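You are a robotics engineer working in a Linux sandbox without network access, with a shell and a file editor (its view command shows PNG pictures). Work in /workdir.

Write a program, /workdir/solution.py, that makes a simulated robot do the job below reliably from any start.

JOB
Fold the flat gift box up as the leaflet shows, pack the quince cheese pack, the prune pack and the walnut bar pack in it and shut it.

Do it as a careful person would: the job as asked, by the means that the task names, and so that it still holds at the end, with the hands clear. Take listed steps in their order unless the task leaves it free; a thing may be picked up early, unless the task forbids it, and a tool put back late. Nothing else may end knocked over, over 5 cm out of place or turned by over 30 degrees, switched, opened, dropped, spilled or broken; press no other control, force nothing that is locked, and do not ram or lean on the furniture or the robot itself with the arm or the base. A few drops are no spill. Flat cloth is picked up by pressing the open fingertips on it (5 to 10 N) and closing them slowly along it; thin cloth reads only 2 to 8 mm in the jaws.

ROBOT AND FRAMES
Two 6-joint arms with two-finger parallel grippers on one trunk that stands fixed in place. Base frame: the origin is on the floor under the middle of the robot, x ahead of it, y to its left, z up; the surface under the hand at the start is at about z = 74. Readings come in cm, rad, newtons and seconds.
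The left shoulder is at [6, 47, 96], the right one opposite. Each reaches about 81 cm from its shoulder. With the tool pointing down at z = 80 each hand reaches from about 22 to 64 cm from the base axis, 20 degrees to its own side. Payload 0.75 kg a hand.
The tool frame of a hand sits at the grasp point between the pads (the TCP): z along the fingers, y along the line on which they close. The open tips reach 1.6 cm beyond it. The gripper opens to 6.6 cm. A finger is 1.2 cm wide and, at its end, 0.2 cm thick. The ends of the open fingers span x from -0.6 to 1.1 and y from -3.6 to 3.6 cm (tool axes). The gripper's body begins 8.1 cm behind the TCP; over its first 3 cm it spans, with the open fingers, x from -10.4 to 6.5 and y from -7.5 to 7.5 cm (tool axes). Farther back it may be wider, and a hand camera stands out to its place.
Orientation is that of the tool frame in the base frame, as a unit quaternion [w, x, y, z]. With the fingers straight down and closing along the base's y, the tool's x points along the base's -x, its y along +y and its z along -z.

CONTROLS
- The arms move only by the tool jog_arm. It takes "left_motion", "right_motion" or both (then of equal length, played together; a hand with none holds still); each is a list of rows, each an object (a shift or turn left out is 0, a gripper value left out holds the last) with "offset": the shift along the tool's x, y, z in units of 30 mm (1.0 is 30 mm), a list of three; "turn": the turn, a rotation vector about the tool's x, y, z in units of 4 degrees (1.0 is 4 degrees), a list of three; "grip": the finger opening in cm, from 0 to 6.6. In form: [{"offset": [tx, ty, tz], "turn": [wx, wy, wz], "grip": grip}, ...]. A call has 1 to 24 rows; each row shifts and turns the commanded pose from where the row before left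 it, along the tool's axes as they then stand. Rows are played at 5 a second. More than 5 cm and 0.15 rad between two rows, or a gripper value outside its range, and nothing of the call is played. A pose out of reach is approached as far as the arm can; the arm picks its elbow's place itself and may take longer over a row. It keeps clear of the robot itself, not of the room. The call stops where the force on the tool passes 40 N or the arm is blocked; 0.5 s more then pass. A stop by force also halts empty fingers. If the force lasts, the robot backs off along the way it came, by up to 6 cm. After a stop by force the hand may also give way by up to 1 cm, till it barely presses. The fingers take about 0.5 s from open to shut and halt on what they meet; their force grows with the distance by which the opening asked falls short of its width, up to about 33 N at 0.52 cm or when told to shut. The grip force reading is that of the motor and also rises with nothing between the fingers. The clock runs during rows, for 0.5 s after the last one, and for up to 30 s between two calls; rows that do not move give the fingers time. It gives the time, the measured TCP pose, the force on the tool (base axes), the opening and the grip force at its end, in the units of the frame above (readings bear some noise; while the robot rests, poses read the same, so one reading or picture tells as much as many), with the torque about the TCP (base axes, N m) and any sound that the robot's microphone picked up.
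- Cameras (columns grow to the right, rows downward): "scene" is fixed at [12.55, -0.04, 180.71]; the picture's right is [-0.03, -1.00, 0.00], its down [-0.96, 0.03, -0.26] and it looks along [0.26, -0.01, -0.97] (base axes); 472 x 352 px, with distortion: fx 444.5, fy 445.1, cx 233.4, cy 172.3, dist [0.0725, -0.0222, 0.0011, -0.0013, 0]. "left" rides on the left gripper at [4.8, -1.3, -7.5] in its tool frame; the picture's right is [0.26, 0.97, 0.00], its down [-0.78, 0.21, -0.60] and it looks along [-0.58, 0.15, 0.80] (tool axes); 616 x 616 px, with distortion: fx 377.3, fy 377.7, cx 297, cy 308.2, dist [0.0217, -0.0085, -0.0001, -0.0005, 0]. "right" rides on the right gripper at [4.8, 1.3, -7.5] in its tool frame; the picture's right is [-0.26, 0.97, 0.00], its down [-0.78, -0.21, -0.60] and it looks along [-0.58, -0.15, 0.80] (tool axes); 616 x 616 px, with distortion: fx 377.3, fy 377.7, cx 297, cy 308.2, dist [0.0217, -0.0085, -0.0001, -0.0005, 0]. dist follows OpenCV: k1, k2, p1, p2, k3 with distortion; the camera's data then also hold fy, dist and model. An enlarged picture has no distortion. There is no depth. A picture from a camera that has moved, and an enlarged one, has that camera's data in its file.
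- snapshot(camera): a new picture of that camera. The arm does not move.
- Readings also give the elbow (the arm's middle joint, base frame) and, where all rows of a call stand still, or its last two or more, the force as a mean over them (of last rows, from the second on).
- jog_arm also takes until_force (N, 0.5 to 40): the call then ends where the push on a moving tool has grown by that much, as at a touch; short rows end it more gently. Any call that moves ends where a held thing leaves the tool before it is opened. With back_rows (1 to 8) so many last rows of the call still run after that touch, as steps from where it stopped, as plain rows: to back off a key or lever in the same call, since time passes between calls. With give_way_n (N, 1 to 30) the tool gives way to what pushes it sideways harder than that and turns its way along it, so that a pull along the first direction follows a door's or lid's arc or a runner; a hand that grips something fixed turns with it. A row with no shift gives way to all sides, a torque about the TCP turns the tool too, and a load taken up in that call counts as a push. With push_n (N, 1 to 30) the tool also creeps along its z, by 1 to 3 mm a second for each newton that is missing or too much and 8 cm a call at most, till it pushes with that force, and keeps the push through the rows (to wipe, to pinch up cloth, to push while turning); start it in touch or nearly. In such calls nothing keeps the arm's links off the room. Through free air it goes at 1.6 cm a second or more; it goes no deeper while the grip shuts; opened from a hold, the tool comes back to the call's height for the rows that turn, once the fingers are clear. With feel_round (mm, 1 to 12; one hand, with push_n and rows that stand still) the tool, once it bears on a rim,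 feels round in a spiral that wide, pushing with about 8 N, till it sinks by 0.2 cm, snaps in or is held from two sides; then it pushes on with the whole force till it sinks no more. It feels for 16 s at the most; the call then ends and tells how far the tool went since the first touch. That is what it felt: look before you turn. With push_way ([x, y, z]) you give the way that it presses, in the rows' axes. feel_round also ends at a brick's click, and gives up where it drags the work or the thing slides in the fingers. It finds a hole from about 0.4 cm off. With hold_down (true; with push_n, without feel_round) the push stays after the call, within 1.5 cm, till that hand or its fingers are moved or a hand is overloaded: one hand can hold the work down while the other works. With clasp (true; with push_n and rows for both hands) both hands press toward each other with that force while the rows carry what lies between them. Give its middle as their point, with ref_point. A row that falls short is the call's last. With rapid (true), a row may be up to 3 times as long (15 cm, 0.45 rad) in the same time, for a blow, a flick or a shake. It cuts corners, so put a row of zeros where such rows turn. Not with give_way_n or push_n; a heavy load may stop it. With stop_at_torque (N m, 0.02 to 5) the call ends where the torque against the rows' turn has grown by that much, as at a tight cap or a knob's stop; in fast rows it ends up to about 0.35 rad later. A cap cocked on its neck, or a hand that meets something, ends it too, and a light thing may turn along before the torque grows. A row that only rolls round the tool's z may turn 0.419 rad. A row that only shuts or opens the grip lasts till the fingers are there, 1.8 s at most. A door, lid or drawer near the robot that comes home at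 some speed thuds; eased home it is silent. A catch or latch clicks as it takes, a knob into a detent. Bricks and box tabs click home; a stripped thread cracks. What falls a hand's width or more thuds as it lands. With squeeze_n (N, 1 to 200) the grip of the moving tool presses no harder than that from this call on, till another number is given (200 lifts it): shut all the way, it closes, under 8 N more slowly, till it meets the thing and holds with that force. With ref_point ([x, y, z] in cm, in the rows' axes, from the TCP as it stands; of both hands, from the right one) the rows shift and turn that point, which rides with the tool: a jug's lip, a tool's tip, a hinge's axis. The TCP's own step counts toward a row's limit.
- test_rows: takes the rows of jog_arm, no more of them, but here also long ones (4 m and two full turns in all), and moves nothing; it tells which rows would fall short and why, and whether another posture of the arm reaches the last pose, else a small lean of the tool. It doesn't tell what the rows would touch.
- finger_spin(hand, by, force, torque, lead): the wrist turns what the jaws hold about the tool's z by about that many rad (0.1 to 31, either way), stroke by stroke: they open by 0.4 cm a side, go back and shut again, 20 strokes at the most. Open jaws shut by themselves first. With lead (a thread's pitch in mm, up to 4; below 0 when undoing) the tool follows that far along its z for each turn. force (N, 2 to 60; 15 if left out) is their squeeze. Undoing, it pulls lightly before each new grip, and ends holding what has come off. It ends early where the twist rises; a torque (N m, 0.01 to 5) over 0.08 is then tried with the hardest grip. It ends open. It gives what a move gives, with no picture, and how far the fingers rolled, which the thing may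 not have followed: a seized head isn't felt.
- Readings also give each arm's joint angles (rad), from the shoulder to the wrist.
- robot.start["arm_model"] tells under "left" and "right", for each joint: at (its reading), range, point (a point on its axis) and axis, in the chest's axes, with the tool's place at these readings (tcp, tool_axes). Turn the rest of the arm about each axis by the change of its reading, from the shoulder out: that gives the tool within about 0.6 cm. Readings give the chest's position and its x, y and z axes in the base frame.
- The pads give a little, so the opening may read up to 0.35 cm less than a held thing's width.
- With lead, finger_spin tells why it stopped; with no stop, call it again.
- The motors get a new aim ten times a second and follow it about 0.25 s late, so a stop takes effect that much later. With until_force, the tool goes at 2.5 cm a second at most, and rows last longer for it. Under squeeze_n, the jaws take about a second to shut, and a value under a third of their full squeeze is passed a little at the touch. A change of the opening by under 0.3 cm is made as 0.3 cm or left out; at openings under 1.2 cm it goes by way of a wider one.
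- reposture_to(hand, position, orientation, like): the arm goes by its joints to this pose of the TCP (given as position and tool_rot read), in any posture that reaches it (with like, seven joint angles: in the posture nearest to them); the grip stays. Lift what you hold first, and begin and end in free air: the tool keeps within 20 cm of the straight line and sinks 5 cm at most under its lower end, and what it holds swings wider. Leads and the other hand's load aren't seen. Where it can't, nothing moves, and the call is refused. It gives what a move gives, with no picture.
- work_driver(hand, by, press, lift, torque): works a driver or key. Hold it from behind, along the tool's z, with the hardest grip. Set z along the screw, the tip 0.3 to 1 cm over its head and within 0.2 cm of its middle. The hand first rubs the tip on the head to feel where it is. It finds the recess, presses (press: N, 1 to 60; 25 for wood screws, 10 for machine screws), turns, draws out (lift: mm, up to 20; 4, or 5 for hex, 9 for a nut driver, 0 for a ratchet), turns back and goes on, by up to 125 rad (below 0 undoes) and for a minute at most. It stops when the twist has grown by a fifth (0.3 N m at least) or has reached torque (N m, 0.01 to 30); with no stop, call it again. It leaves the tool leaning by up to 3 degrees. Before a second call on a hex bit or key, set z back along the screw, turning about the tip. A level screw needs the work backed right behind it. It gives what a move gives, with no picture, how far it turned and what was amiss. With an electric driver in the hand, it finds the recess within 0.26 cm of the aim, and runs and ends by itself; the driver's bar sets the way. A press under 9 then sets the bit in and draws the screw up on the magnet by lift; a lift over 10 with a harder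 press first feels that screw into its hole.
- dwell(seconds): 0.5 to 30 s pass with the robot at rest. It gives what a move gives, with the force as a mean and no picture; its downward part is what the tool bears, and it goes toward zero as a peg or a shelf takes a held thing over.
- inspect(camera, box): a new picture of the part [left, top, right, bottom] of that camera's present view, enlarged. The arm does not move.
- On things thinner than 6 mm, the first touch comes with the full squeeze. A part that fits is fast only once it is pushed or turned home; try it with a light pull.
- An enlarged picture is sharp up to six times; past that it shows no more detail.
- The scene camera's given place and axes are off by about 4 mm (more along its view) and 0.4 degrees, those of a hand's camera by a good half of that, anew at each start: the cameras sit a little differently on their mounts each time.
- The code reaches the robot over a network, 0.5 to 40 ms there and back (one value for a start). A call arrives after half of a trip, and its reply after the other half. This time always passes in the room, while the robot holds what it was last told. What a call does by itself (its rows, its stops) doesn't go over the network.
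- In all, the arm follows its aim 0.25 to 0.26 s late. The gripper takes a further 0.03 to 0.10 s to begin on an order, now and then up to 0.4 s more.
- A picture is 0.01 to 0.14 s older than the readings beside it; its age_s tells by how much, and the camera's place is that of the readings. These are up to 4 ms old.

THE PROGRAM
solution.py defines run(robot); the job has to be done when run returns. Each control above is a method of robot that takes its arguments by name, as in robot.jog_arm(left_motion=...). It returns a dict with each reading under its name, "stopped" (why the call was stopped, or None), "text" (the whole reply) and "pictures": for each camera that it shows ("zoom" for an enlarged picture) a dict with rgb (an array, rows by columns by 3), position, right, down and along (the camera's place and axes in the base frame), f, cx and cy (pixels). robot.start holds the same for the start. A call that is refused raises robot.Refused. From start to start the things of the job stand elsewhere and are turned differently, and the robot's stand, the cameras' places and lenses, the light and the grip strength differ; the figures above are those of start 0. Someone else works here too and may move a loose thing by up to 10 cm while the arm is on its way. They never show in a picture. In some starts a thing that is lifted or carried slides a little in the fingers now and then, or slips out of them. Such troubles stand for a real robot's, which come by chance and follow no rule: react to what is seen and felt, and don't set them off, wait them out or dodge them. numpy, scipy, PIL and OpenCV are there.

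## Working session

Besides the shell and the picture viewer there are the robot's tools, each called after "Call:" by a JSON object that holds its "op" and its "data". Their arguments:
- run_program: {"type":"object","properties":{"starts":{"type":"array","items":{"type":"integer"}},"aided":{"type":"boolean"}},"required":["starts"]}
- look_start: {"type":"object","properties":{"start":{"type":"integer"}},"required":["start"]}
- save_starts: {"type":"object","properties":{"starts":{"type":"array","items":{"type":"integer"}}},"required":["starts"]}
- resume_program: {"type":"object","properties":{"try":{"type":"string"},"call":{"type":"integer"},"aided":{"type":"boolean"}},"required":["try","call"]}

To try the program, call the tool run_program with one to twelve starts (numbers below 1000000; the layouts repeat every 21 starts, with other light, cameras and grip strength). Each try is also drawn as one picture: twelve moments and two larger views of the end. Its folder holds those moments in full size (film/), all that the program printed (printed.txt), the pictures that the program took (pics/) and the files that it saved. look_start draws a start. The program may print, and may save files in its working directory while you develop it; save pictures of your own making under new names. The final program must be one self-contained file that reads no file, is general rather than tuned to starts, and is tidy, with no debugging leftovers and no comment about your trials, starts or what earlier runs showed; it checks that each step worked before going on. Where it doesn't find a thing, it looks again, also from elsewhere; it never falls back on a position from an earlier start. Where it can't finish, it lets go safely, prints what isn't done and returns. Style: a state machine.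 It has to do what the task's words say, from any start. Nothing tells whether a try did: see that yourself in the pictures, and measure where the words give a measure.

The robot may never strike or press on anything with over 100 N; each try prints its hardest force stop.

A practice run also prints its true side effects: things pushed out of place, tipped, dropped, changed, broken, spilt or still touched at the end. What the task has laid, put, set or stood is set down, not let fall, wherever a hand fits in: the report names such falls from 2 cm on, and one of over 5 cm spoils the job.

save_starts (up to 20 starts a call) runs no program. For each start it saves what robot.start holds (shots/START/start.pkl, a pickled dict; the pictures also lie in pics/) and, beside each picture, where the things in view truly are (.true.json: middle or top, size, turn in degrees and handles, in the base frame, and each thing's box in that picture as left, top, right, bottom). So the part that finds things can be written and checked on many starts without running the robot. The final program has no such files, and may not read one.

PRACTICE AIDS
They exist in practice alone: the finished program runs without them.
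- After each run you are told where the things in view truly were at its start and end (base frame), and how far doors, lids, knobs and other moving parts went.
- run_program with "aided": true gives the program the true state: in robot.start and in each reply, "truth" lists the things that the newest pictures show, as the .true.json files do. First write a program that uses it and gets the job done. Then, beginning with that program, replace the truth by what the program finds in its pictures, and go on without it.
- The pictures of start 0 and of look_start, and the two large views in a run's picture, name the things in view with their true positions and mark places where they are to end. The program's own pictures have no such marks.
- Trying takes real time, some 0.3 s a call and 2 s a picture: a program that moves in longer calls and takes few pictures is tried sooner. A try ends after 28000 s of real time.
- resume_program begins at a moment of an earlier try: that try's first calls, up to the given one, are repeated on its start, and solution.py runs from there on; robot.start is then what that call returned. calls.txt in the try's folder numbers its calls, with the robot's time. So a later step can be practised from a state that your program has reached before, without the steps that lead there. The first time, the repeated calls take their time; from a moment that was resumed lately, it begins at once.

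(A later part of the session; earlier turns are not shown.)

```bash
cd /workdir/dev; cat see.py
```

```text
HINGES = [n for n in PANELS if n != 'base']
SLOTS = [[(s * 2.9, -8.69), (s * 6.55, -8.69), (s * 6.55, -8.22), (s * 2.9, -8.22)][::-s] for s in (1, -1)]
def inside(poly, x, y):
    poly = np.asarray(poly); ax, ay = poly[:, 0, None], poly[:, 1, None]
    bx, by = np.roll(ax, -1, 0), np.roll(ay, -1, 0)
    cross = ((ay > y) != (by > y)) & (x < (bx - ax) * (y - ay) / (by - ay + 1e-12) + ax)
    return cross.sum(0) % 2 == 1
def rim_samples(gap=0.45):
    """Points along the panels' edges: panel, place, outward normal, and whether a crease runs there."""
    rows = []
    for k, (name, (_, _, _, poly)) in enumerate(PANELS.items()):
        for loop in [poly] + (SLOTS if name == 'base' else []):
            for a, b in zip(loop, loop[1:] + loop[:1]):
                a, b = np.array(a), np.array(b); L = np.linalg.norm(b - a)
                n = np.array([b[1] - a[1], a[0] - b[0]]) / L
                m = max(1, int(L / gap))
                if L > 0.6: rows += [(k, *(a + (b - a) * (i + .5) / m), *n) for i in range(m)]
    rows = np.array(rows); k = rows[:, 0].astype(int); P, N = rows[:, 1:3], rows[:, 3:5]
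    other = np.full(len(k), -1)
    for j, (_, _, _, poly) in enumerate(PANELS.values()):
        other[inside(poly, *(P + N * 0.06).T) & (k != j)] = j
    other[(k == 0) & (np.abs(P[:, 0]) < 7) & (np.abs(P[:, 1]) < 9)] = -1
    return k, P, N, other
RIM = rim_samples()
class Box:
    def __init__(self, x, y, yaw, z=74.15):
        self.p = np.array([x, y, z], float); self.R = Rz(yaw); self.ang = {n: 0.0 for n in HINGES}
    def copy(self):
        b = Box(0, 0, 0); b.p, b.R, b.ang = self.p.copy(), self.R.copy(), dict(self.ang); return b
    def bent(self, folds):
        box = self.copy()
        box.ang.update(folds)
        return box
    @property
    def yaw(self): return math.atan2(self.R[1, 0], self.R[0, 0])
    def frames(self):
        f = panel_frames(self.ang)
        return np.array([self.R @ f[n][0] for n in PANELS]), np.array([self.p + self.R @ f[n][1] for n in PANELS])
    def point(self, name, x, y, z=0.0):
        R, t = panel_frames(self.ang)[name]
        return self.p + self.R @ (R @ [x, y, z] + t)
class View:
    """A picture with its camera's place (p, R), which the estimate keeps up to date."""
    def __init__(self, pic, cam, q=None, tool=None):
        self.pic, self.cam, self.q, self.tool = pic, cam, q, tool
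        self.screens = np.zeros((0, 4))
        self.R0 = Rot.from_matrix(np.column_stack([pic['right'], pic['down'], pic['along']])).as_matrix(); self.p0 = np.array(pic['position'], float)
        self.p, self.R = self.p0, self.R0
        self.h, self.w = pic['rgb'].shape[:2]
        self.balance(0.0)
    def balance(self, cast):
        """Takes a colour cast out of the picture."""
        self.rgb = (self.pic['rgb'].astype(np.float32) + 6) * np.exp([-cast / 2, 0, cast / 2]).astype(np.float32)
        rgb = cv2.GaussianBlur(self.rgb, (0, 0), 0.8)
        self.warm, self.light = np.log(rgb[..., 0] / rgb[..., 2]), np.log(rgb[..., 0] + rgb[..., 1])
    def place(self): return self.p, self.R
    def project(self, P):
        C = (np.atleast_2d(P) - self.p) @ self.R; pic = self.pic
        z = np.maximum(C[:, 2], 0.5); x, y = C[:, 0] / z, C[:, 1] / z
        if 'dist' in pic:
            k1, k2, p1, p2, k3 = pic['dist']; r2 = np.minimum(x * x + y * y, 2.0); k = 1 + r2 * (k1 + r2 * (k2 + r2 * k3))
            x, y = x * k + 2 * p1 * x * y + p2 * (r2 + 2 * x * x), y * k + p1 * (r2 + 2 * y * y) + 2 * p2 * x * y
        return np.column_stack([pic['f'] * x + pic['cx'], pic.get('fy', pic['f']) * y + pic['cy']])
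    def rays(self, u):
        pic = self.pic; u = np.atleast_2d(np.asarray(u, float))
        K = np.array([[pic['f'], 0, pic['cx']], [0, pic.get('fy', pic['f']), pic['cy']], [0, 0, 1]])
        xy = cv2.undistortPoints(u[:, None, :], K, np.array(pic.get('dist', np.zeros(5)), float))[:, 0]
        return np.column_stack([xy, np.ones(len(xy))]) @ self.place()[1].T
    def on_plane(self, u, z):
        p = self.place()[0]; d = self.rays(u)
        return p + d * ((z - p[2]) / d[:, 2])[:, None]
    def screened(self, W):
        d, c = W - self.p, self.screens[:, :3] - self.p
        far = np.linalg.norm(d, axis=1)[:, None]
        along = d / far @ c.T; t = np.clip(along, 0, far)
        return ((c * c).sum(1) - 2 * t * along + t * t < self.screens[:, 3] ** 2).any(1)
    def sample(self, img, u):
        u = u.astype(np.float32)
        return cv2.remap(img, u[..., 0], u[..., 1], cv2.INTER_LINEAR, borderMode=cv2.BORDER_REPLICATE)
def ray_hits(Rs, ts, eye, P):
    """For each panel, the fraction of the way from eye to P at which the ray passes through it (inf if it doesn't)."""
    out = np.full((len(Rs), len(P)), np.inf)
    for j, (_, _, _, poly) in enumerate(PANELS.values()):
        o = (eye - ts[j]) @ Rs[j]; d = (P - eye) @ Rs[j]
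        s = -o[2] / np.where(np.abs(d[:, 2]) < 1e-9, 1e-9, d[:, 2])
        ok = (s > 0) & inside(poly, o[0] + s * d[:, 0], o[1] + s * d[:, 1])
        out[j, ok] = s[ok]
    return out
def visible_rim(box, view):
    """The rim points in sight: panel, place in it, picture point, picture normal, and whether card lies behind."""
    k, P, N, other = RIM; Rs, ts = box.frames(); eye, cam = view.place()
    L = np.column_stack([P, np.zeros(len(P))]); W = np.einsum('nij,nj->ni', Rs[k], L) + ts[k]
    out = np.einsum('nij,nj->ni', Rs[k][:, :, :2], N); up = Rs[k][:, :, 2]; along = np.cross(up, out)
    side = np.cross(along, W - eye); side /= np.linalg.norm(side, axis=1)[:, None]
    side *= np.sign((side * out).sum(1))[:, None]
    L[:, 2] = np.sign((side * up).sum(1)) * CARD / 2; W = W + up * L[:, 2:]
    u = view.project(W); n = view.project(W + side * 0.05) - u; t = view.project(W + along * 0.05) - u
    t /= np.linalg.norm(t, axis=1)[:, None] + 1e-9; t = np.column_stack([t[:, 1], -t[:, 0]]); n = t * np.sign((t * n).sum(1))[:, None]
    ok = ((W - eye) @ cam[:, 2] > 3) & (u > 4).all(1) & (u[:, 0] < view.w - 5) & (u[:, 1] < view.h - 5)
    depth = np.linalg.norm(W - eye, axis=1); ok &= ~view.screened(W)
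    hits = ray_hits(Rs, ts, eye, W + side * 0.1); hits[k, np.arange(len(k))] = np.inf
    ok &= ~((hits.min(0) - 1) * depth < -0.25)
    backed = np.isfinite(ray_hits(Rs, ts, eye, W + side * 0.2)).any(0) | np.isfinite(ray_hits(Rs, ts, eye, W + side * 0.6)).any(0)
    bent = np.abs((Rs[k][:, :, 2] * Rs[other][:, :, 2]).sum(1)) < 0.8
    ok &= (other < 0) | (bent & (~backed | (other > k)))
    ok &= ~(backed & (np.abs(hits.min(0) - 1) * depth < 0.5) & (other < 0) & (np.abs(up[:, 2]) > 0.95))
    return k[ok], L[ok], u[ok], n[ok], backed[ok]
def find_edges(view, u, n, backed, reach):
    """Seeks the card's edge along each normal; gives the offset in pixels and a weight."""
    s = np.arange(-reach - 3, reach + 4, 1.0); line = u[:, None, :] + n[:, None, :] * s[None, :, None]
    warm, light = view.sample(view.warm, line), view.sample(view.light, line)
    mid = slice(3, -3); near = np.exp(-0.5 * (s[mid] / (0.8 * reach + 1)) ** 2)
    drop = warm[:, 2:-4] - warm[:, 4:-2]
    clear = (warm[:, :-6] > 0.1) & (warm[:, 6:] < -0.1) & (warm[:, :-6] - warm[:, 6:] > 0.45)
    step = np.abs(light[:, 2:-4] - light[:, 4:-2])
    both = (warm[:, :-6] > 0.25) & (warm[:, 6:] > 0.25) & (step > 0.04)
    raw = np.where(backed[:, None], step, drop)
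    score = np.where(backed[:, None], np.minimum(step, 0.3) * both, drop * clear) * near
    score *= (line[:, mid] > 2).all(2) & (line[:, mid, 0] < view.w - 3) & (line[:, mid, 1] < view.h - 3)
    score[:, 1:-1] *= (raw[:, 1:-1] >= raw[:, :-2]) & (raw[:, 1:-1] >= raw[:, 2:]); score[:, [0, -1]] = 0
    i = np.clip(score.argmax(1), 1, score.shape[1] - 2); r = np.arange(len(u))
    a, b, c = raw[r, i - 1], raw[r, i], raw[r, i + 1]
    off = s[mid][i] + np.clip(0.5 * (a - c) / np.minimum(a - 2 * b + c, -1e-6), -0.5, 0.5)
    return off, (score[r, i] > 0) * np.where(backed, 0.4, 1.0)
PLACE, ANGLES, SCENE = slice(0, 3), slice(3, 17), slice(17, 23)
OFFSET = {'left': slice(23, 29), 'right': slice(41, 47)}
MOUNT = {'left': slice(29, 35), 'right': slice(47, 53)}
LOCAL = {'left': slice(35, 41), 'right': slice(53, 59)}
LOCAL_SD = np.repeat([0.08, 0.003], 3)
BELOW = {n: [k for k, m in enumerate(PANELS) if n in (m, PANELS[m][0], PANELS[m][0] and PANELS[PANELS[m][0]][0], PANELS[m][0] and PANELS[PANELS[m][0]][0] and PANELS[PANELS[PANELS[m][0]][0]][0])] for n in HINGES}
class Estimate:
    """The box's place and folds, with the errors of the arms' readings and of the cameras' places: mean x, covariance C."""
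    tilt = 0.0
    def __init__(self, table=74.0):
        self.x = np.zeros(59); sd = np.zeros(59); self.table = table
        sd[PLACE] = 3, 3, 0.1; sd[ANGLES] = 0.2; sd[SCENE] = 0.4, 0.4, 0.6, 0.007, 0.007, 0.007
        for h in OFFSET:
            sd[OFFSET[h]] = 0.012, 0.006, 0.008, 0.055, 0.03, 0.06; sd[MOUNT[h]] = np.repeat([0.2, 0.004], 3); sd[LOCAL[h]] = LOCAL_SD
        self.C = np.diag(sd ** 2); self.seen_at = {}
    def box(self, x=None):
        x = self.x if x is None else x
        b = Box(*x[PLACE], self.table + CARD / 2); b.ang = dict(zip(HINGES, x[ANGLES]), tilt=self.tilt); return b
    def index(self, name): return 3 + HINGES.index(name)
    def reset(self, i, value, sd):
        if value is not None: self.x[i] = value
        self.C[i, :] = self.C[:, i] = 0; self.C[i, i] = sd ** 2
    def expect(self, sd=5.0, **angles):
        for name, a in angles.items(): self.reset(self.index(name), a, sd)
    def loosen(self, cm, deg):
        self.C[PLACE, PLACE] += np.diag([cm, cm, math.radians(deg)]) ** 2
    def sd(self, name): return math.sqrt(self.C[self.index(name), self.index(name)])
    def kept(self, h, q):
        if h not in self.seen_at: return 0.0
        return math.exp(-np.sum(((q - self.seen_at[h]) / [0.3, 0.3, 0.5, 0.7, 0.7, 1.0]) ** 2))
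    def true_pose(self, h, q, x=None, kept=None):
        x = self.x if x is None else x; e = x[LOCAL[h]] * (self.kept(h, q) if kept is None else kept)
        p, R = fk(h, q + x[OFFSET[h]])
        return p + e[:3], rotv(e[3:]) @ R
    def camera(self, view, x):
        if view.cam == 'scene': return view.p0 + x[SCENE][:3], rotv(x[SCENE][3:]) @ view.R0
        p, R = self.true_pose(view.cam, view.q, x, 1.0); m = x[MOUNT[view.cam]]; p0, R0 = view.tool
        return p + R @ (R0.T @ (view.p0 - p0) + m[:3]), R @ rotv(m[3:]) @ R0.T @ view.R0
    def admit(self, view):
        h = view.cam
        if h != 'scene':
            k = self.kept(h, view.q); s = LOCAL[h]; self.seen_at[h] = view.q
            self.x[s] *= k; self.C[s, :] *= k; self.C[:, s] *= k; self.C[s, s] += np.diag(LOCAL_SD ** 2) * (1 - k * k + 0.01)
        view.p, view.R = self.camera(view, self.x)
        return view
    def slopes(self, view, x, box, k, W, n):
        """How far each rim point W of panel k moves along its picture normal n for each unknown."""
        u = view.project(W)
        g = np.column_stack([((view.project(W + 0.01 * e) - u) * n).sum(1) / 0.01 for e in np.eye(3)])
        J = np.zeros((len(W), len(x))); J[:, :2] = g[:, :2]; J[:, 2] = np.cross(W - box.p, g)[:, 2]
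        Rs, ts = box.frames()
        for j, name in enumerate(HINGES):
            _, pt, ax, _ = PANELS[name]; m = np.isin(k, BELOW[name])
            J[m, 3 + j] = np.cross(W[m] - Rs[j + 1] @ [*pt, 0] - ts[j + 1], g[m]) @ (Rs[j + 1] @ [*ax, 0]) * math.pi / 180
        G = -np.column_stack([g, np.cross(W - view.p, g)])
        h = view.cam
        for i in np.r_[SCENE] if h == 'scene' else np.r_[OFFSET[h], MOUNT[h], LOCAL[h]]:
            y = x.copy(); y[i] += 1e-4; p, R = self.camera(view, y)
            J[:, i] = G @ np.r_[p - view.p, logR(R @ view.R.T)] / 1e-4
        return J
    def scan(self, views, x, ranges):
        """The angles of these folds, each within its range, at which most of the rim beyond them lies on edges in the pictures."""
        beyond = [k for name in ranges for k in BELOW[name]]
        def score(angles):
            box, total = self.box(x).bent(angles), 0.0
            for view in views:
                k, _, u, n, backed = visible_rim(box, view)
                m = np.isin(k, beyond)
                if m.any():
                    off, weight = find_edges(view, u[m], n[m], backed[m], 7)
                    total += (weight * np.exp(-(off / 4.5) ** 2) - 0.15 * (1 - 0.6 * backed[m])).sum()
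            return total
        steps = [np.arange(low, high + 1, 3.0 * len(ranges)) for low, high in ranges.values()]
        return max((dict(zip(ranges, angles)) for angles in itertools.product(*steps)), key=score) if ranges else {}
    def fit(self, views, reaches=(20, 12, 8, 5, 4, 3), x=None, skip=()):
        """Fits everything to the card's edges in these views; gives mean, covariance and the share of the rim that matched."""
        x = (self.x if x is None else x).copy(); info = np.linalg.inv(self.C)
        for reach in reaches:
            box = self.box(x); found = []
            for w in views:
                w.p, w.R = self.camera(w, x)
                k, L, u, n, backed = visible_rim(box, w)
                keep = ~np.isin(k, skip); k, L, u, n, backed = k[keep], L[keep], u[keep], n[keep], backed[keep]
                if len(k) == 0: continue
                r = max(3, int(reach * (0.5 if w.cam == 'scene' and 'dist' in w.pic else 1)))
                off, wt = find_edges(w, u, n, backed, r)
                found.append((w, k, L, u + n * off[:, None], n, wt * (~backed | (reach <= 12)), backed, r))
            for inner in range(3):
                box = self.box(x); Rs, ts = box.frames(); H = info.copy(); g = info @ (self.x - x); good = total = 0
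                for w, k, L, target, n, wt, backed, r in found:
                    w.p, w.R = self.camera(w, x); W = np.einsum('nij,nj->ni', Rs[k], L) + ts[k]
                    miss = ((w.project(W) - target) * n).sum(1); J = self.slopes(w, x, box, k, W, n)
                    weight = wt / (1 + (miss / max(1.0, r / (2 + 2 * inner))) ** 2) ** 2 / (3 * max(1, r / 6)) ** 2
                    H += J.T @ (J * weight[:, None]); g -= J.T @ (weight * miss); w.match = (k, target, miss, wt, backed)
                    good += (wt * (np.abs(miss) < 1.5)).sum(); total += (1 - 0.6 * backed).sum()
                x += np.linalg.solve(H, g)
        for w in views: w.p, w.R = self.camera(w, x)
        C = np.linalg.inv(H)
        return x, (C + C.T) / 2, good / max(total, 1), good


CELL, SHUT_SIZE = 0.5, (17.6, 18.6, 5.3)
MAP_LOW, MAP_SHAPE = np.array([5.0, -70.0]), (160, 290)


def plan_points(z):
    """The cells of the table's map as points at this height; rows run along x, columns along y."""
    i, j = np.indices(MAP_SHAPE)
    return np.column_stack([MAP_LOW[0] + CELL * i.ravel(), MAP_LOW[1] + CELL * j.ravel(), np.full(i.size, z)])


def plan_view(view, z):
    """The picture's warmth on the table's map, and which cells are in sight."""
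    P = plan_points(z)
    u = view.project(P)
    seen = (u > 1).all(1) & (u < [view.w - 2, view.h - 2]).all(1) & ~view.screened(P) & ((P - view.p) @ view.R[:, 2] > 3)
    return view.sample(view.warm, u.reshape(*MAP_SHAPE, 2)), seen.reshape(MAP_SHAPE)


def colour_casts(view, z):
    """How much warmer than usual the blue table looks: one value, or none if too little of it shows."""
    warm, seen = plan_view(view, z)
    x, y, _ = plan_points(z).T.reshape(3, *MAP_SHAPE)
    table = warm[seen & (warm < 0.03) & (x > 28) & (x < 58) & (np.abs(y) < 44)]
    return [float(np.percentile(table, 40)) + 0.28] if len(table) > 400 else []


def find_box(view, box, turns):
    """The place (x, y, yaw) at which the box's outline best parts card from table, and how well it does, up to 1."""
    warm, seen = plan_view(view, box.p[2])
    card = ((warm > 0.18) * 1.0 - (warm < -0.1)) * seen
    half, best = 84, (-1e9, None)
    padded = np.pad(card.astype(np.float32), half)
    for turn in turns:
        turned = box.copy()
        turned.R = Rz(box.yaw + math.radians(turn))
        shape = np.zeros((2 * half + 1,) * 2, np.uint8)
        for R, t, panel in zip(*turned.frames(), PANELS.values()):
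            P = np.array([t + R @ [*c, 0] for c in panel[3]])
            P = view.p + (P - view.p) * ((box.p[2] - view.p[2]) / (P[:, 2] - view.p[2]))[:, None]
            cv2.fillPoly(shape, [np.round(((P - box.p)[:, 1::-1] / CELL + half) * 16).astype(np.int32)], 1, shift=4)
        kernel = np.ones((7, 7), np.uint8)
        weights = 0.15 * shape + (shape - cv2.erode(shape, kernel)) - (cv2.dilate(shape, kernel) - shape).astype(float)
        score = cv2.matchTemplate(padded, weights.astype(np.float32), cv2.TM_CCORR) / np.abs(weights).sum()
        i, j = np.unravel_index(score.argmax(), score.shape)
        best = max(best, (score[i, j], (*(MAP_LOW + CELL * np.array([i, j])), turned.yaw)))
    return best[1], best[0]


def stray_card(view, box, table):
    """The area of the table, in square centimetres, that card hides just beyond the outline of a shut box."""
    warm, seen = plan_view(view, box.p[2])
    outlines = []
    for margin in (0.7, 5.0):
        P = box.p + (CUBE * (np.array(SHUT_SIZE) + [2 * margin, 2 * margin, margin])) @ box.R.T
        P = view.p + (P - view.p) * ((box.p[2] - view.p[2]) / (P[:, 2] - view.p[2]))[:, None]
        hull = cv2.convexHull(np.round((P[:, :2] - MAP_LOW)[:, ::-1] / CELL * 16).astype(np.int32))
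        outlines.append(cv2.fillConvexPoly(np.zeros(MAP_SHAPE, np.uint8), hull, 1, shift=4) > 0)
    return ((warm > 0.3) & seen & table & outlines[1] & ~outlines[0]).sum() * CELL ** 2


LEAFLET, LEAFLET_LEAN = (42.0, 33.0), 0.33


def find_leaflet(view, z):
    """The ends of the leaflet's foot, the right one first, and how well its pale margin stands out, up to 1."""
    logs = np.log(cv2.GaussianBlur(view.rgb, (0, 0), 0.6))
    half, height = LEAFLET[0] / 2, np.linspace(1.5, 16, 8)
    rim = np.array([(u, 0, 0, 1) for u in np.linspace(1 - half, half - 1, 24)] + [(s * half, v, -s, 0) for s in (1, -1) for v in height])

    def scores(places, gap):
        x, y, yaw = places.T[:, :, None]
        colours = []
        for u, v in ((rim[:, :2] + rim[:, 2:] * gap).T, (rim[:, :2] - rim[:, 2:] * gap).T):
            back = v * math.sin(LEAFLET_LEAN)
            P = np.stack(np.broadcast_arrays(x + back * np.cos(yaw) - u * np.sin(yaw), y + back * np.sin(yaw) + u * np.cos(yaw),
                                             z + v * math.cos(LEAFLET_LEAN)), -1)
            pixels = view.project(P.reshape(-1, 3)).reshape(len(places), -1, 2)
            colours.append(view.sample(logs, pixels))
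        paper, beyond = colours
        pale = np.abs(paper[..., 0] - paper[..., 2] - 0.08) < 0.24
        step = np.minimum(paper[..., 0] - beyond[..., 0], 2.5 * (paper[..., 2] - beyond[..., 2]) + 0.1)
        return (np.clip(step / 0.4, 0, 1) * pale).mean(1)

    grid = np.array(list(itertools.product(np.arange(40, 78, 1.2), np.arange(-24, 37, 2.0), np.radians(range(-36, 37, 4)))))
    near = np.array(list(itertools.product(np.arange(-2, 2.1, 0.4), np.arange(-3, 3.1, 0.6), np.radians(range(-4, 5)))))
    near = near + grid[scores(grid, 1.5).argmax()]
    fine = scores(near, 0.9) + scores(near, 1.5)
    x, y, yaw = near[fine.argmax()]
    return [np.array([x - s * half * math.sin(yaw), y + s * half * math.cos(yaw)]) for s in (-1, 1)], fine.max() / 2


def find_table(view, z):
    """The cells of the map that lie on the table, and the x of its near edge."""
    warm, seen = plan_view(view, z)
    blue = cv2.morphologyEx(((warm < -0.16) & seen).astype(np.uint8), cv2.MORPH_OPEN, np.ones((3, 3), np.uint8))
    top = cv2.fillConvexPoly(np.zeros_like(blue), cv2.convexHull(cv2.findNonZero(blue)), 1) > 0
    first = blue.argmax(0)[blue.any(0)]
    return top, MAP_LOW[0] + CELL * np.percentile(first, 20)


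PACKS = {'quince': (7.0, 4.5, 2.2), 'prune': (8.5, 4.8, 2.2), 'walnut': (8.0, 4.0, 2.0)}
CUBE = np.array(list(itertools.product((-0.5, 0.5), (-0.5, 0.5), (0, 1))))


class Pack:
    """A pack whose size is its length, its width and its height as it lies."""

    def __init__(self, name, x, y, yaw, floor, size=None):
        self.name, self.p, self.yaw = name, np.array([x, y, floor], float), yaw
        self.size = np.array(PACKS[name] if size is None else size)

    def corners(self, margin=0.0):
        return self.p + (CUBE * (self.size + [2 * margin, 2 * margin, 0])) @ Rz(self.yaw).T

    def balls(self):
        spots = np.array([[u, v, 0.5] for u in (-0.33, 0, 0.33) for v in (-0.22, 0.22)]) * self.size
        return np.column_stack([self.p + spots @ Rz(self.yaw).T, np.full(6, 2.0)])

    def covers(self, P, margin=0.0):
        return (np.abs((P - self.p) @ Rz(self.yaw))[:, :2] < self.size[:2] / 2 + margin).all(1)

    def crowds(self, other, margin):
        """Whether one of two packs lies on the other, or where a finger comes down beside it."""
        def claim(pack):
            outline = np.array([[u, v, 0] for u in np.linspace(-0.5, 0.5, 7) for v in (-0.5, 0, 0.5)]) * pack.size
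            fingers = np.array([[u, s * (pack.size[1] / 2 + v), 0] for u in (-1.5, 1.5) for v in (1.0, 2.0) for s in (1, -1)])
            return pack.p + np.vstack([outline, fingers]) @ Rz(pack.yaw).T
        return self.covers(claim(other), margin).any() or other.covers(claim(self), margin).any()


def pack_tint(name, rgb):
    """About 1 where a pixel has the pack's colour, 0 on the table, the card and the labels."""
    r, g, b = np.moveaxis(np.log(cv2.GaussianBlur(rgb, (0, 0), 0.6)), -1, 0)
    warm, green = r - b, g - (r + b) / 2
    tints = {'quince': (warm - 0.62) / 0.35 * (green > -0.06), 'prune': -green / 0.28 * (warm < 0.3), 'walnut': (green - 0.22 * np.maximum(warm, 0)) / 0.24}
    return np.clip(tints[name], 0, 1)


def find_pack(view, name, floor_at, allowed):
    """The pack whose outline best fits its colour in the allowed part of the map, and the share of the outline that fits."""
    tint = pack_tint(name, view.rgb)
    P = plan_points(floor_at(None) + 1.8)
    u = view.project(P)
    seen = (u > 1).all(1) & (u < [view.w - 2, view.h - 2]).all(1) & allowed(P)
    mapped = np.pad(view.sample(tint, u.reshape(*MAP_SHAPE, 2)) * seen.reshape(MAP_SHAPE), 16).astype(np.float32)
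    cells = np.column_stack([*(np.indices((33, 33)).reshape(2, -1) - 16) * CELL, np.zeros(33 * 33)])
    best = (0.12, None)
    for yaw in np.radians(range(0, 180, 12)):
        core, body, near, far = (Pack(name, 0, 0, yaw, 0).covers(cells, m) for m in (-1.1, 0.1, 1.0, 2.5))
        ring, around = body & ~core, far & ~near
        score = cv2.matchTemplate(mapped, (ring / ring.sum() - 1.5 * around / around.sum()).reshape(33, 33).astype(np.float32), cv2.TM_CCORR)
        if score.max() > best[0]:
            best = score.max(), (*(MAP_LOW + CELL * np.array(np.unravel_index(score.argmax(), score.shape))), yaw)
    if best[1] is None:
        return None, 0.0
    rough = Pack(name, *best[1], floor_at(best[1][:2]))
    level = rough.p[2] + 1.5
    points = view.on_plane(np.argwhere(tint > 0.45)[:, ::-1], level)
    count, labels = cv2.connectedComponents((tint > 0.45).astype(np.uint8))
    labels = labels[tint > 0.45]
    sizes = np.bincount(labels[rough.covers(points, 0.5)], minlength=count)
    points = points[(sizes[labels] > 0.1 * sizes.max()) & rough.covers(points, 3.0)]
    ways = np.array([[*polar(a), 0] for a in range(0, 360, 12)])
    fits = []
    for size in (rough.size, rough.size[[0, 2, 1]]):
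        def misses(v):
            C = Pack(name, *v[:3], rough.p[2], size).corners() - view.p
            outline = view.p + C * ((level - view.p[2]) / C[:, 2:])
            return np.r_[(points @ ways.T).max(0) - (outline @ ways.T).max(0) - v[3], 2 * (v[3] + 0.1)]
        fit = least_squares(misses, [*rough.p[:2], rough.yaw, -0.1], loss='cauchy', f_scale=0.15)
        fits.append((np.mean(np.abs(fit.fun) < 0.3) - 0.15 * len(fits), Pack(name, *fit.x[:3], rough.p[2], size)))
    return max(fits, key=lambda f: f[0])[::-1]
```

```bash
cd /workdir; tail -25 runs/046_start18/log.txt | cut -c1-260; cat /tmp/show.sh; for k in 1 4 5 6 7 8 9 10 11 12 16 18; do echo "--- $k"; grep -h "SETBACK\|^END" runs/046_start$k/log.txt | cut -c1-150; done
```

```text
[502] pack quince s 0.97 d=[0.5,0.4,1.7]  
   pack quince 1.2 ((-12, 0, 1), 0)
[504] pack quince r 1.00 d=[0.6,-0.2,0.6]  
[508] grasp r:[-0.2,-27.0,0.6] e=[0.0,0.3,0.0] F=[0,-1,1] g=0.0 back=42 box=37.6,-4.4,-4
SETBACK pack 508 the quince pack is not between the fingers
[513] look s 0.84 275 d=[0.4,0.1,0.7]   
== pack n=513 t=1107 real=2053
[514] pack quince s 0.58 d=[0.7,0.8,6.1]  
[515] pack quince s 0.97 d=[0.4,0.3,0.8]  
   pack quince 1.2 ((-12, 0, 1), 0)
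[517] pack quince r 1.00 d=[0.5,-0.2,0.5]  
[520] grasp r:[-0.1,-19.7,0.5] e=[-0.1,0.0,-0.1] F=[3,0,4] g=4.46  
[522] look r 0.67 35 d=[0.5,0.1,0.7]   
[524] down r:[3.0,3.6,0.8] e=[-0.3,-0.1,-0.2] F=[-2,-2,8] g=4.46  
[527] pack quince r 0.30 d=[2.6,2.5,-54.8] SIDE 
    return self.f(x, *self.args, **self.kwargs)
           ~~~~~~^^^^^^^^^^^^^^^^^^^^^^^^^^^^^^
  File "solution.py", line 521, in misses
    return np.r_[(points @ ways.T).max(0) - (outline @ ways.T).max(0) - v[3], 2 * (v[3] + 0.1)]
                 ~~~~~~~~~~~~~~~~~~~~~^^^
    return umr_maximum(a, axis, None, out, keepdims, initial, where)
ValueError: zero-size array to reduction operation maximum which has no identity

show () 
{ 
    cut -c1-${W:-190} /workdir/runs/${R:-046}_start$1/log.txt | awk -v a=$2 -v b=$3 '{ if (match($0,/^\[[0-9]+\]/)) n=substr($0,2,RLENGTH-2)+0; else if (match($0,/n=[0-9]+/)) n=substr($0,RSTART+2,RLENGTH-2)+0; if (n>=a && n<=b) print }' | grep -v "^SETBACK.*stopped" | sed 's/the force on the tool passed its limit at/F/; s/(the readings.*//'
}
--- 1
SETBACK clear 31 the walnut pack is not between the fingers
SETBACK front_up 250 stopped in row 1 (right hand): the force on the tool passed its limit at 40 N (the readings are from after the stop); the command
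SETBACK front_up 277 the card is not between the fingers
SETBACK front_roll 356 the tabs have not clicked
SETBACK front_roll 376 stopped in row 5 (right hand): the force on the tool passed its limit at 40 N (the readings are from after the stop); the comma
SETBACK front_roll 395 stopped in row 5 (right hand): the force on the tool passed its limit at 40 N (the readings are from after the stop); the comma
SETBACK front_roll 415 stopped in row 5 (right hand): the force on the tool passed its limit at 40 N (the readings are from after the stop); the comma
SETBACK front_roll 435 stopped in row 5 (right hand): the force on the tool passed its limit at 40 N (the readings are from after the stop); the comma
END front=52 inner=64 near_be=79 near_fe=88 near=86 far_be=89 far_fe=89 far=83 top=34 real=1562
--- 4
SETBACK sides 99 the fold "far" has sprung back
SETBACK sides 120 the fold "far" has sprung back
SETBACK sides 140 the fold "far" has sprung back
SETBACK sides 160 the fold "far" has sprung back
SETBACK sides 188 the fold "far" has sprung back
END near=1 real=782
--- 5
SETBACK back_up 297 the fold "back" has sprung back
SETBACK back_up 318 the fold "back" has sprung back
SETBACK back_up 341 the fold "back" has sprung back
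SETBACK lid_up 477 the fold "back" has sprung back
SETBACK lid_up 498 the fold "back" has sprung back
SETBACK lid_up 519 the fold "back" has sprung back
SETBACK lid_up 538 the fold "back" has sprung back
SETBACK lid_up 557 the fold "back" has sprung back
END back?=5 front=90 inner=102 near_be=79 near_fe=90 near_wing=92 near=89 lid=25 flap=65 far_be?=88 far_fe=90 far_wing=89 far?=89 top=77 real=2322
--- 6
SETBACK sides 119 the fold "far" has sprung back
SETBACK back_up 385 the fold "back" has sprung back
SETBACK back_up 407 the fold "back" has sprung back
SETBACK back_up 429 the fold "back" has sprung back
SETBACK back_up 450 the fold "back" has sprung back
SETBACK back_up 470 the fold "back" has sprung back
END back=15 front=53 inner=64 near_be=75 near_fe=86 near?=88 lid=35 flap=-1 far_be=88 far_fe?=89 far?=88 top=50 real=1882
--- 7
SETBACK front_up 261 the inner wall did not come up
SETBACK front_up 288 the card is not between the fingers
SETBACK front_up 316 the card is not between the fingers
SETBACK front_up 344 the card is not between the fingers
SETBACK front_up 372 the card is not between the fingers
END near_be=79 near_fe=88 near=86 far_be=88 far_fe=88 far=82 real=1417
--- 8
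SETBACK front_up 305 the card is not between the fingers
SETBACK front_roll 381 stopped in row 3 (right hand): the force on the tool passed its limit at 40 N (the readings are from after the stop); the comma
SETBACK front_roll 404 the inner wall has not rolled in
SETBACK front_roll 426 the inner wall has not rolled in
SETBACK front_roll 450 the inner wall has not rolled in
SETBACK front_roll 473 the inner wall has not rolled in
END front=59 inner=10 near_be=76 near_fe=81 near=78 far_be=79 far_fe=89 far=82 top=14 real=1854
--- 9
SETBACK sides 128 the fold "far" has sprung back
SETBACK sides 171 the fold "far" has sprung back
SETBACK sides 217 the fold "far" has sprung back
SETBACK sides 262 the fold "far" has sprung back
SETBACK sides 325 the fold "far" has sprung back
END near_be=-13 near_fe=-13 near=85 real=1271
--- 10
SETBACK sides 86 the fold "near" has sprung back
END back?=88 front=90 inner=96 near_be?=90 near_fe=90 near_wing?=89 near?=89 lid?=93 flap=87 far_be?=90 far_fe?=90 far_wing?=92 far?=89 top=83 real=24
--- 11
SETBACK sides 153 the fold "near" has sprung back
SETBACK front_up 284 the inner wall did not come up
SETBACK front_up 310 the card is not between the fingers
SETBACK front_roll 384 stopped in row 3 (right hand): the force on the tool passed its limit at 40 N (the readings are from after the stop); the comma
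SETBACK front_roll 403 stopped in row 3 (right hand): the force on the tool passed its limit at 40 N (the readings are from after the stop); the comma
SETBACK front_roll 425 the inner wall has not rolled in
SETBACK front_roll 446 the inner wall has not rolled in
SETBACK front_roll 468 the inner wall has not rolled in
END front=58 inner=11 near_be=76 near_fe=87 near=87 far_be=89 far_fe=89 far=82 top=16 real=1712
--- 12
SETBACK front_roll 313 stopped in row 3 (right hand): the force on the tool passed its limit at 40 N (the readings are from after the stop); the comma
SETBACK back_up 372 the fold "back" has sprung back
SETBACK lid_up 503 the fold "back" has sprung back
SETBACK lid_up 523 the fold "back" has sprung back
SETBACK lid_up 541 the fold "back" has sprung back
SETBACK lid_up 560 the fold "back" has sprung back
SETBACK lid_up 580 the fold "back" has sprung back
END back?=3 front=90 inner=97 near_be?=78 near_fe=90 near_wing=93 near?=89 lid=27 flap=67 far_be?=84 far_fe=90 far_wing=95 far?=89 top=82 real=2363
--- 16
SETBACK back_up 364 the fold "back" has sprung back
SETBACK back_up 384 the fold "back" has sprung back
SETBACK back_up 406 the fold "back" has sprung back
SETBACK back_up 426 the fold "back" has sprung back
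SETBACK back_up 448 the fold "back" has sprung back
END back=17 front?=90 inner?=99 near_be=88 near_fe=90 near=89 lid=26 flap=-1 far_be=87 far_fe?=90 far=89 top=80 real=1724
--- 18
SETBACK front_top 284 stopped in row 3 (right hand): the force on the tool passed its limit at 40 N (the readings are from after the stop); the comman
SETBACK pack 508 the quince pack is not between the fingers
```

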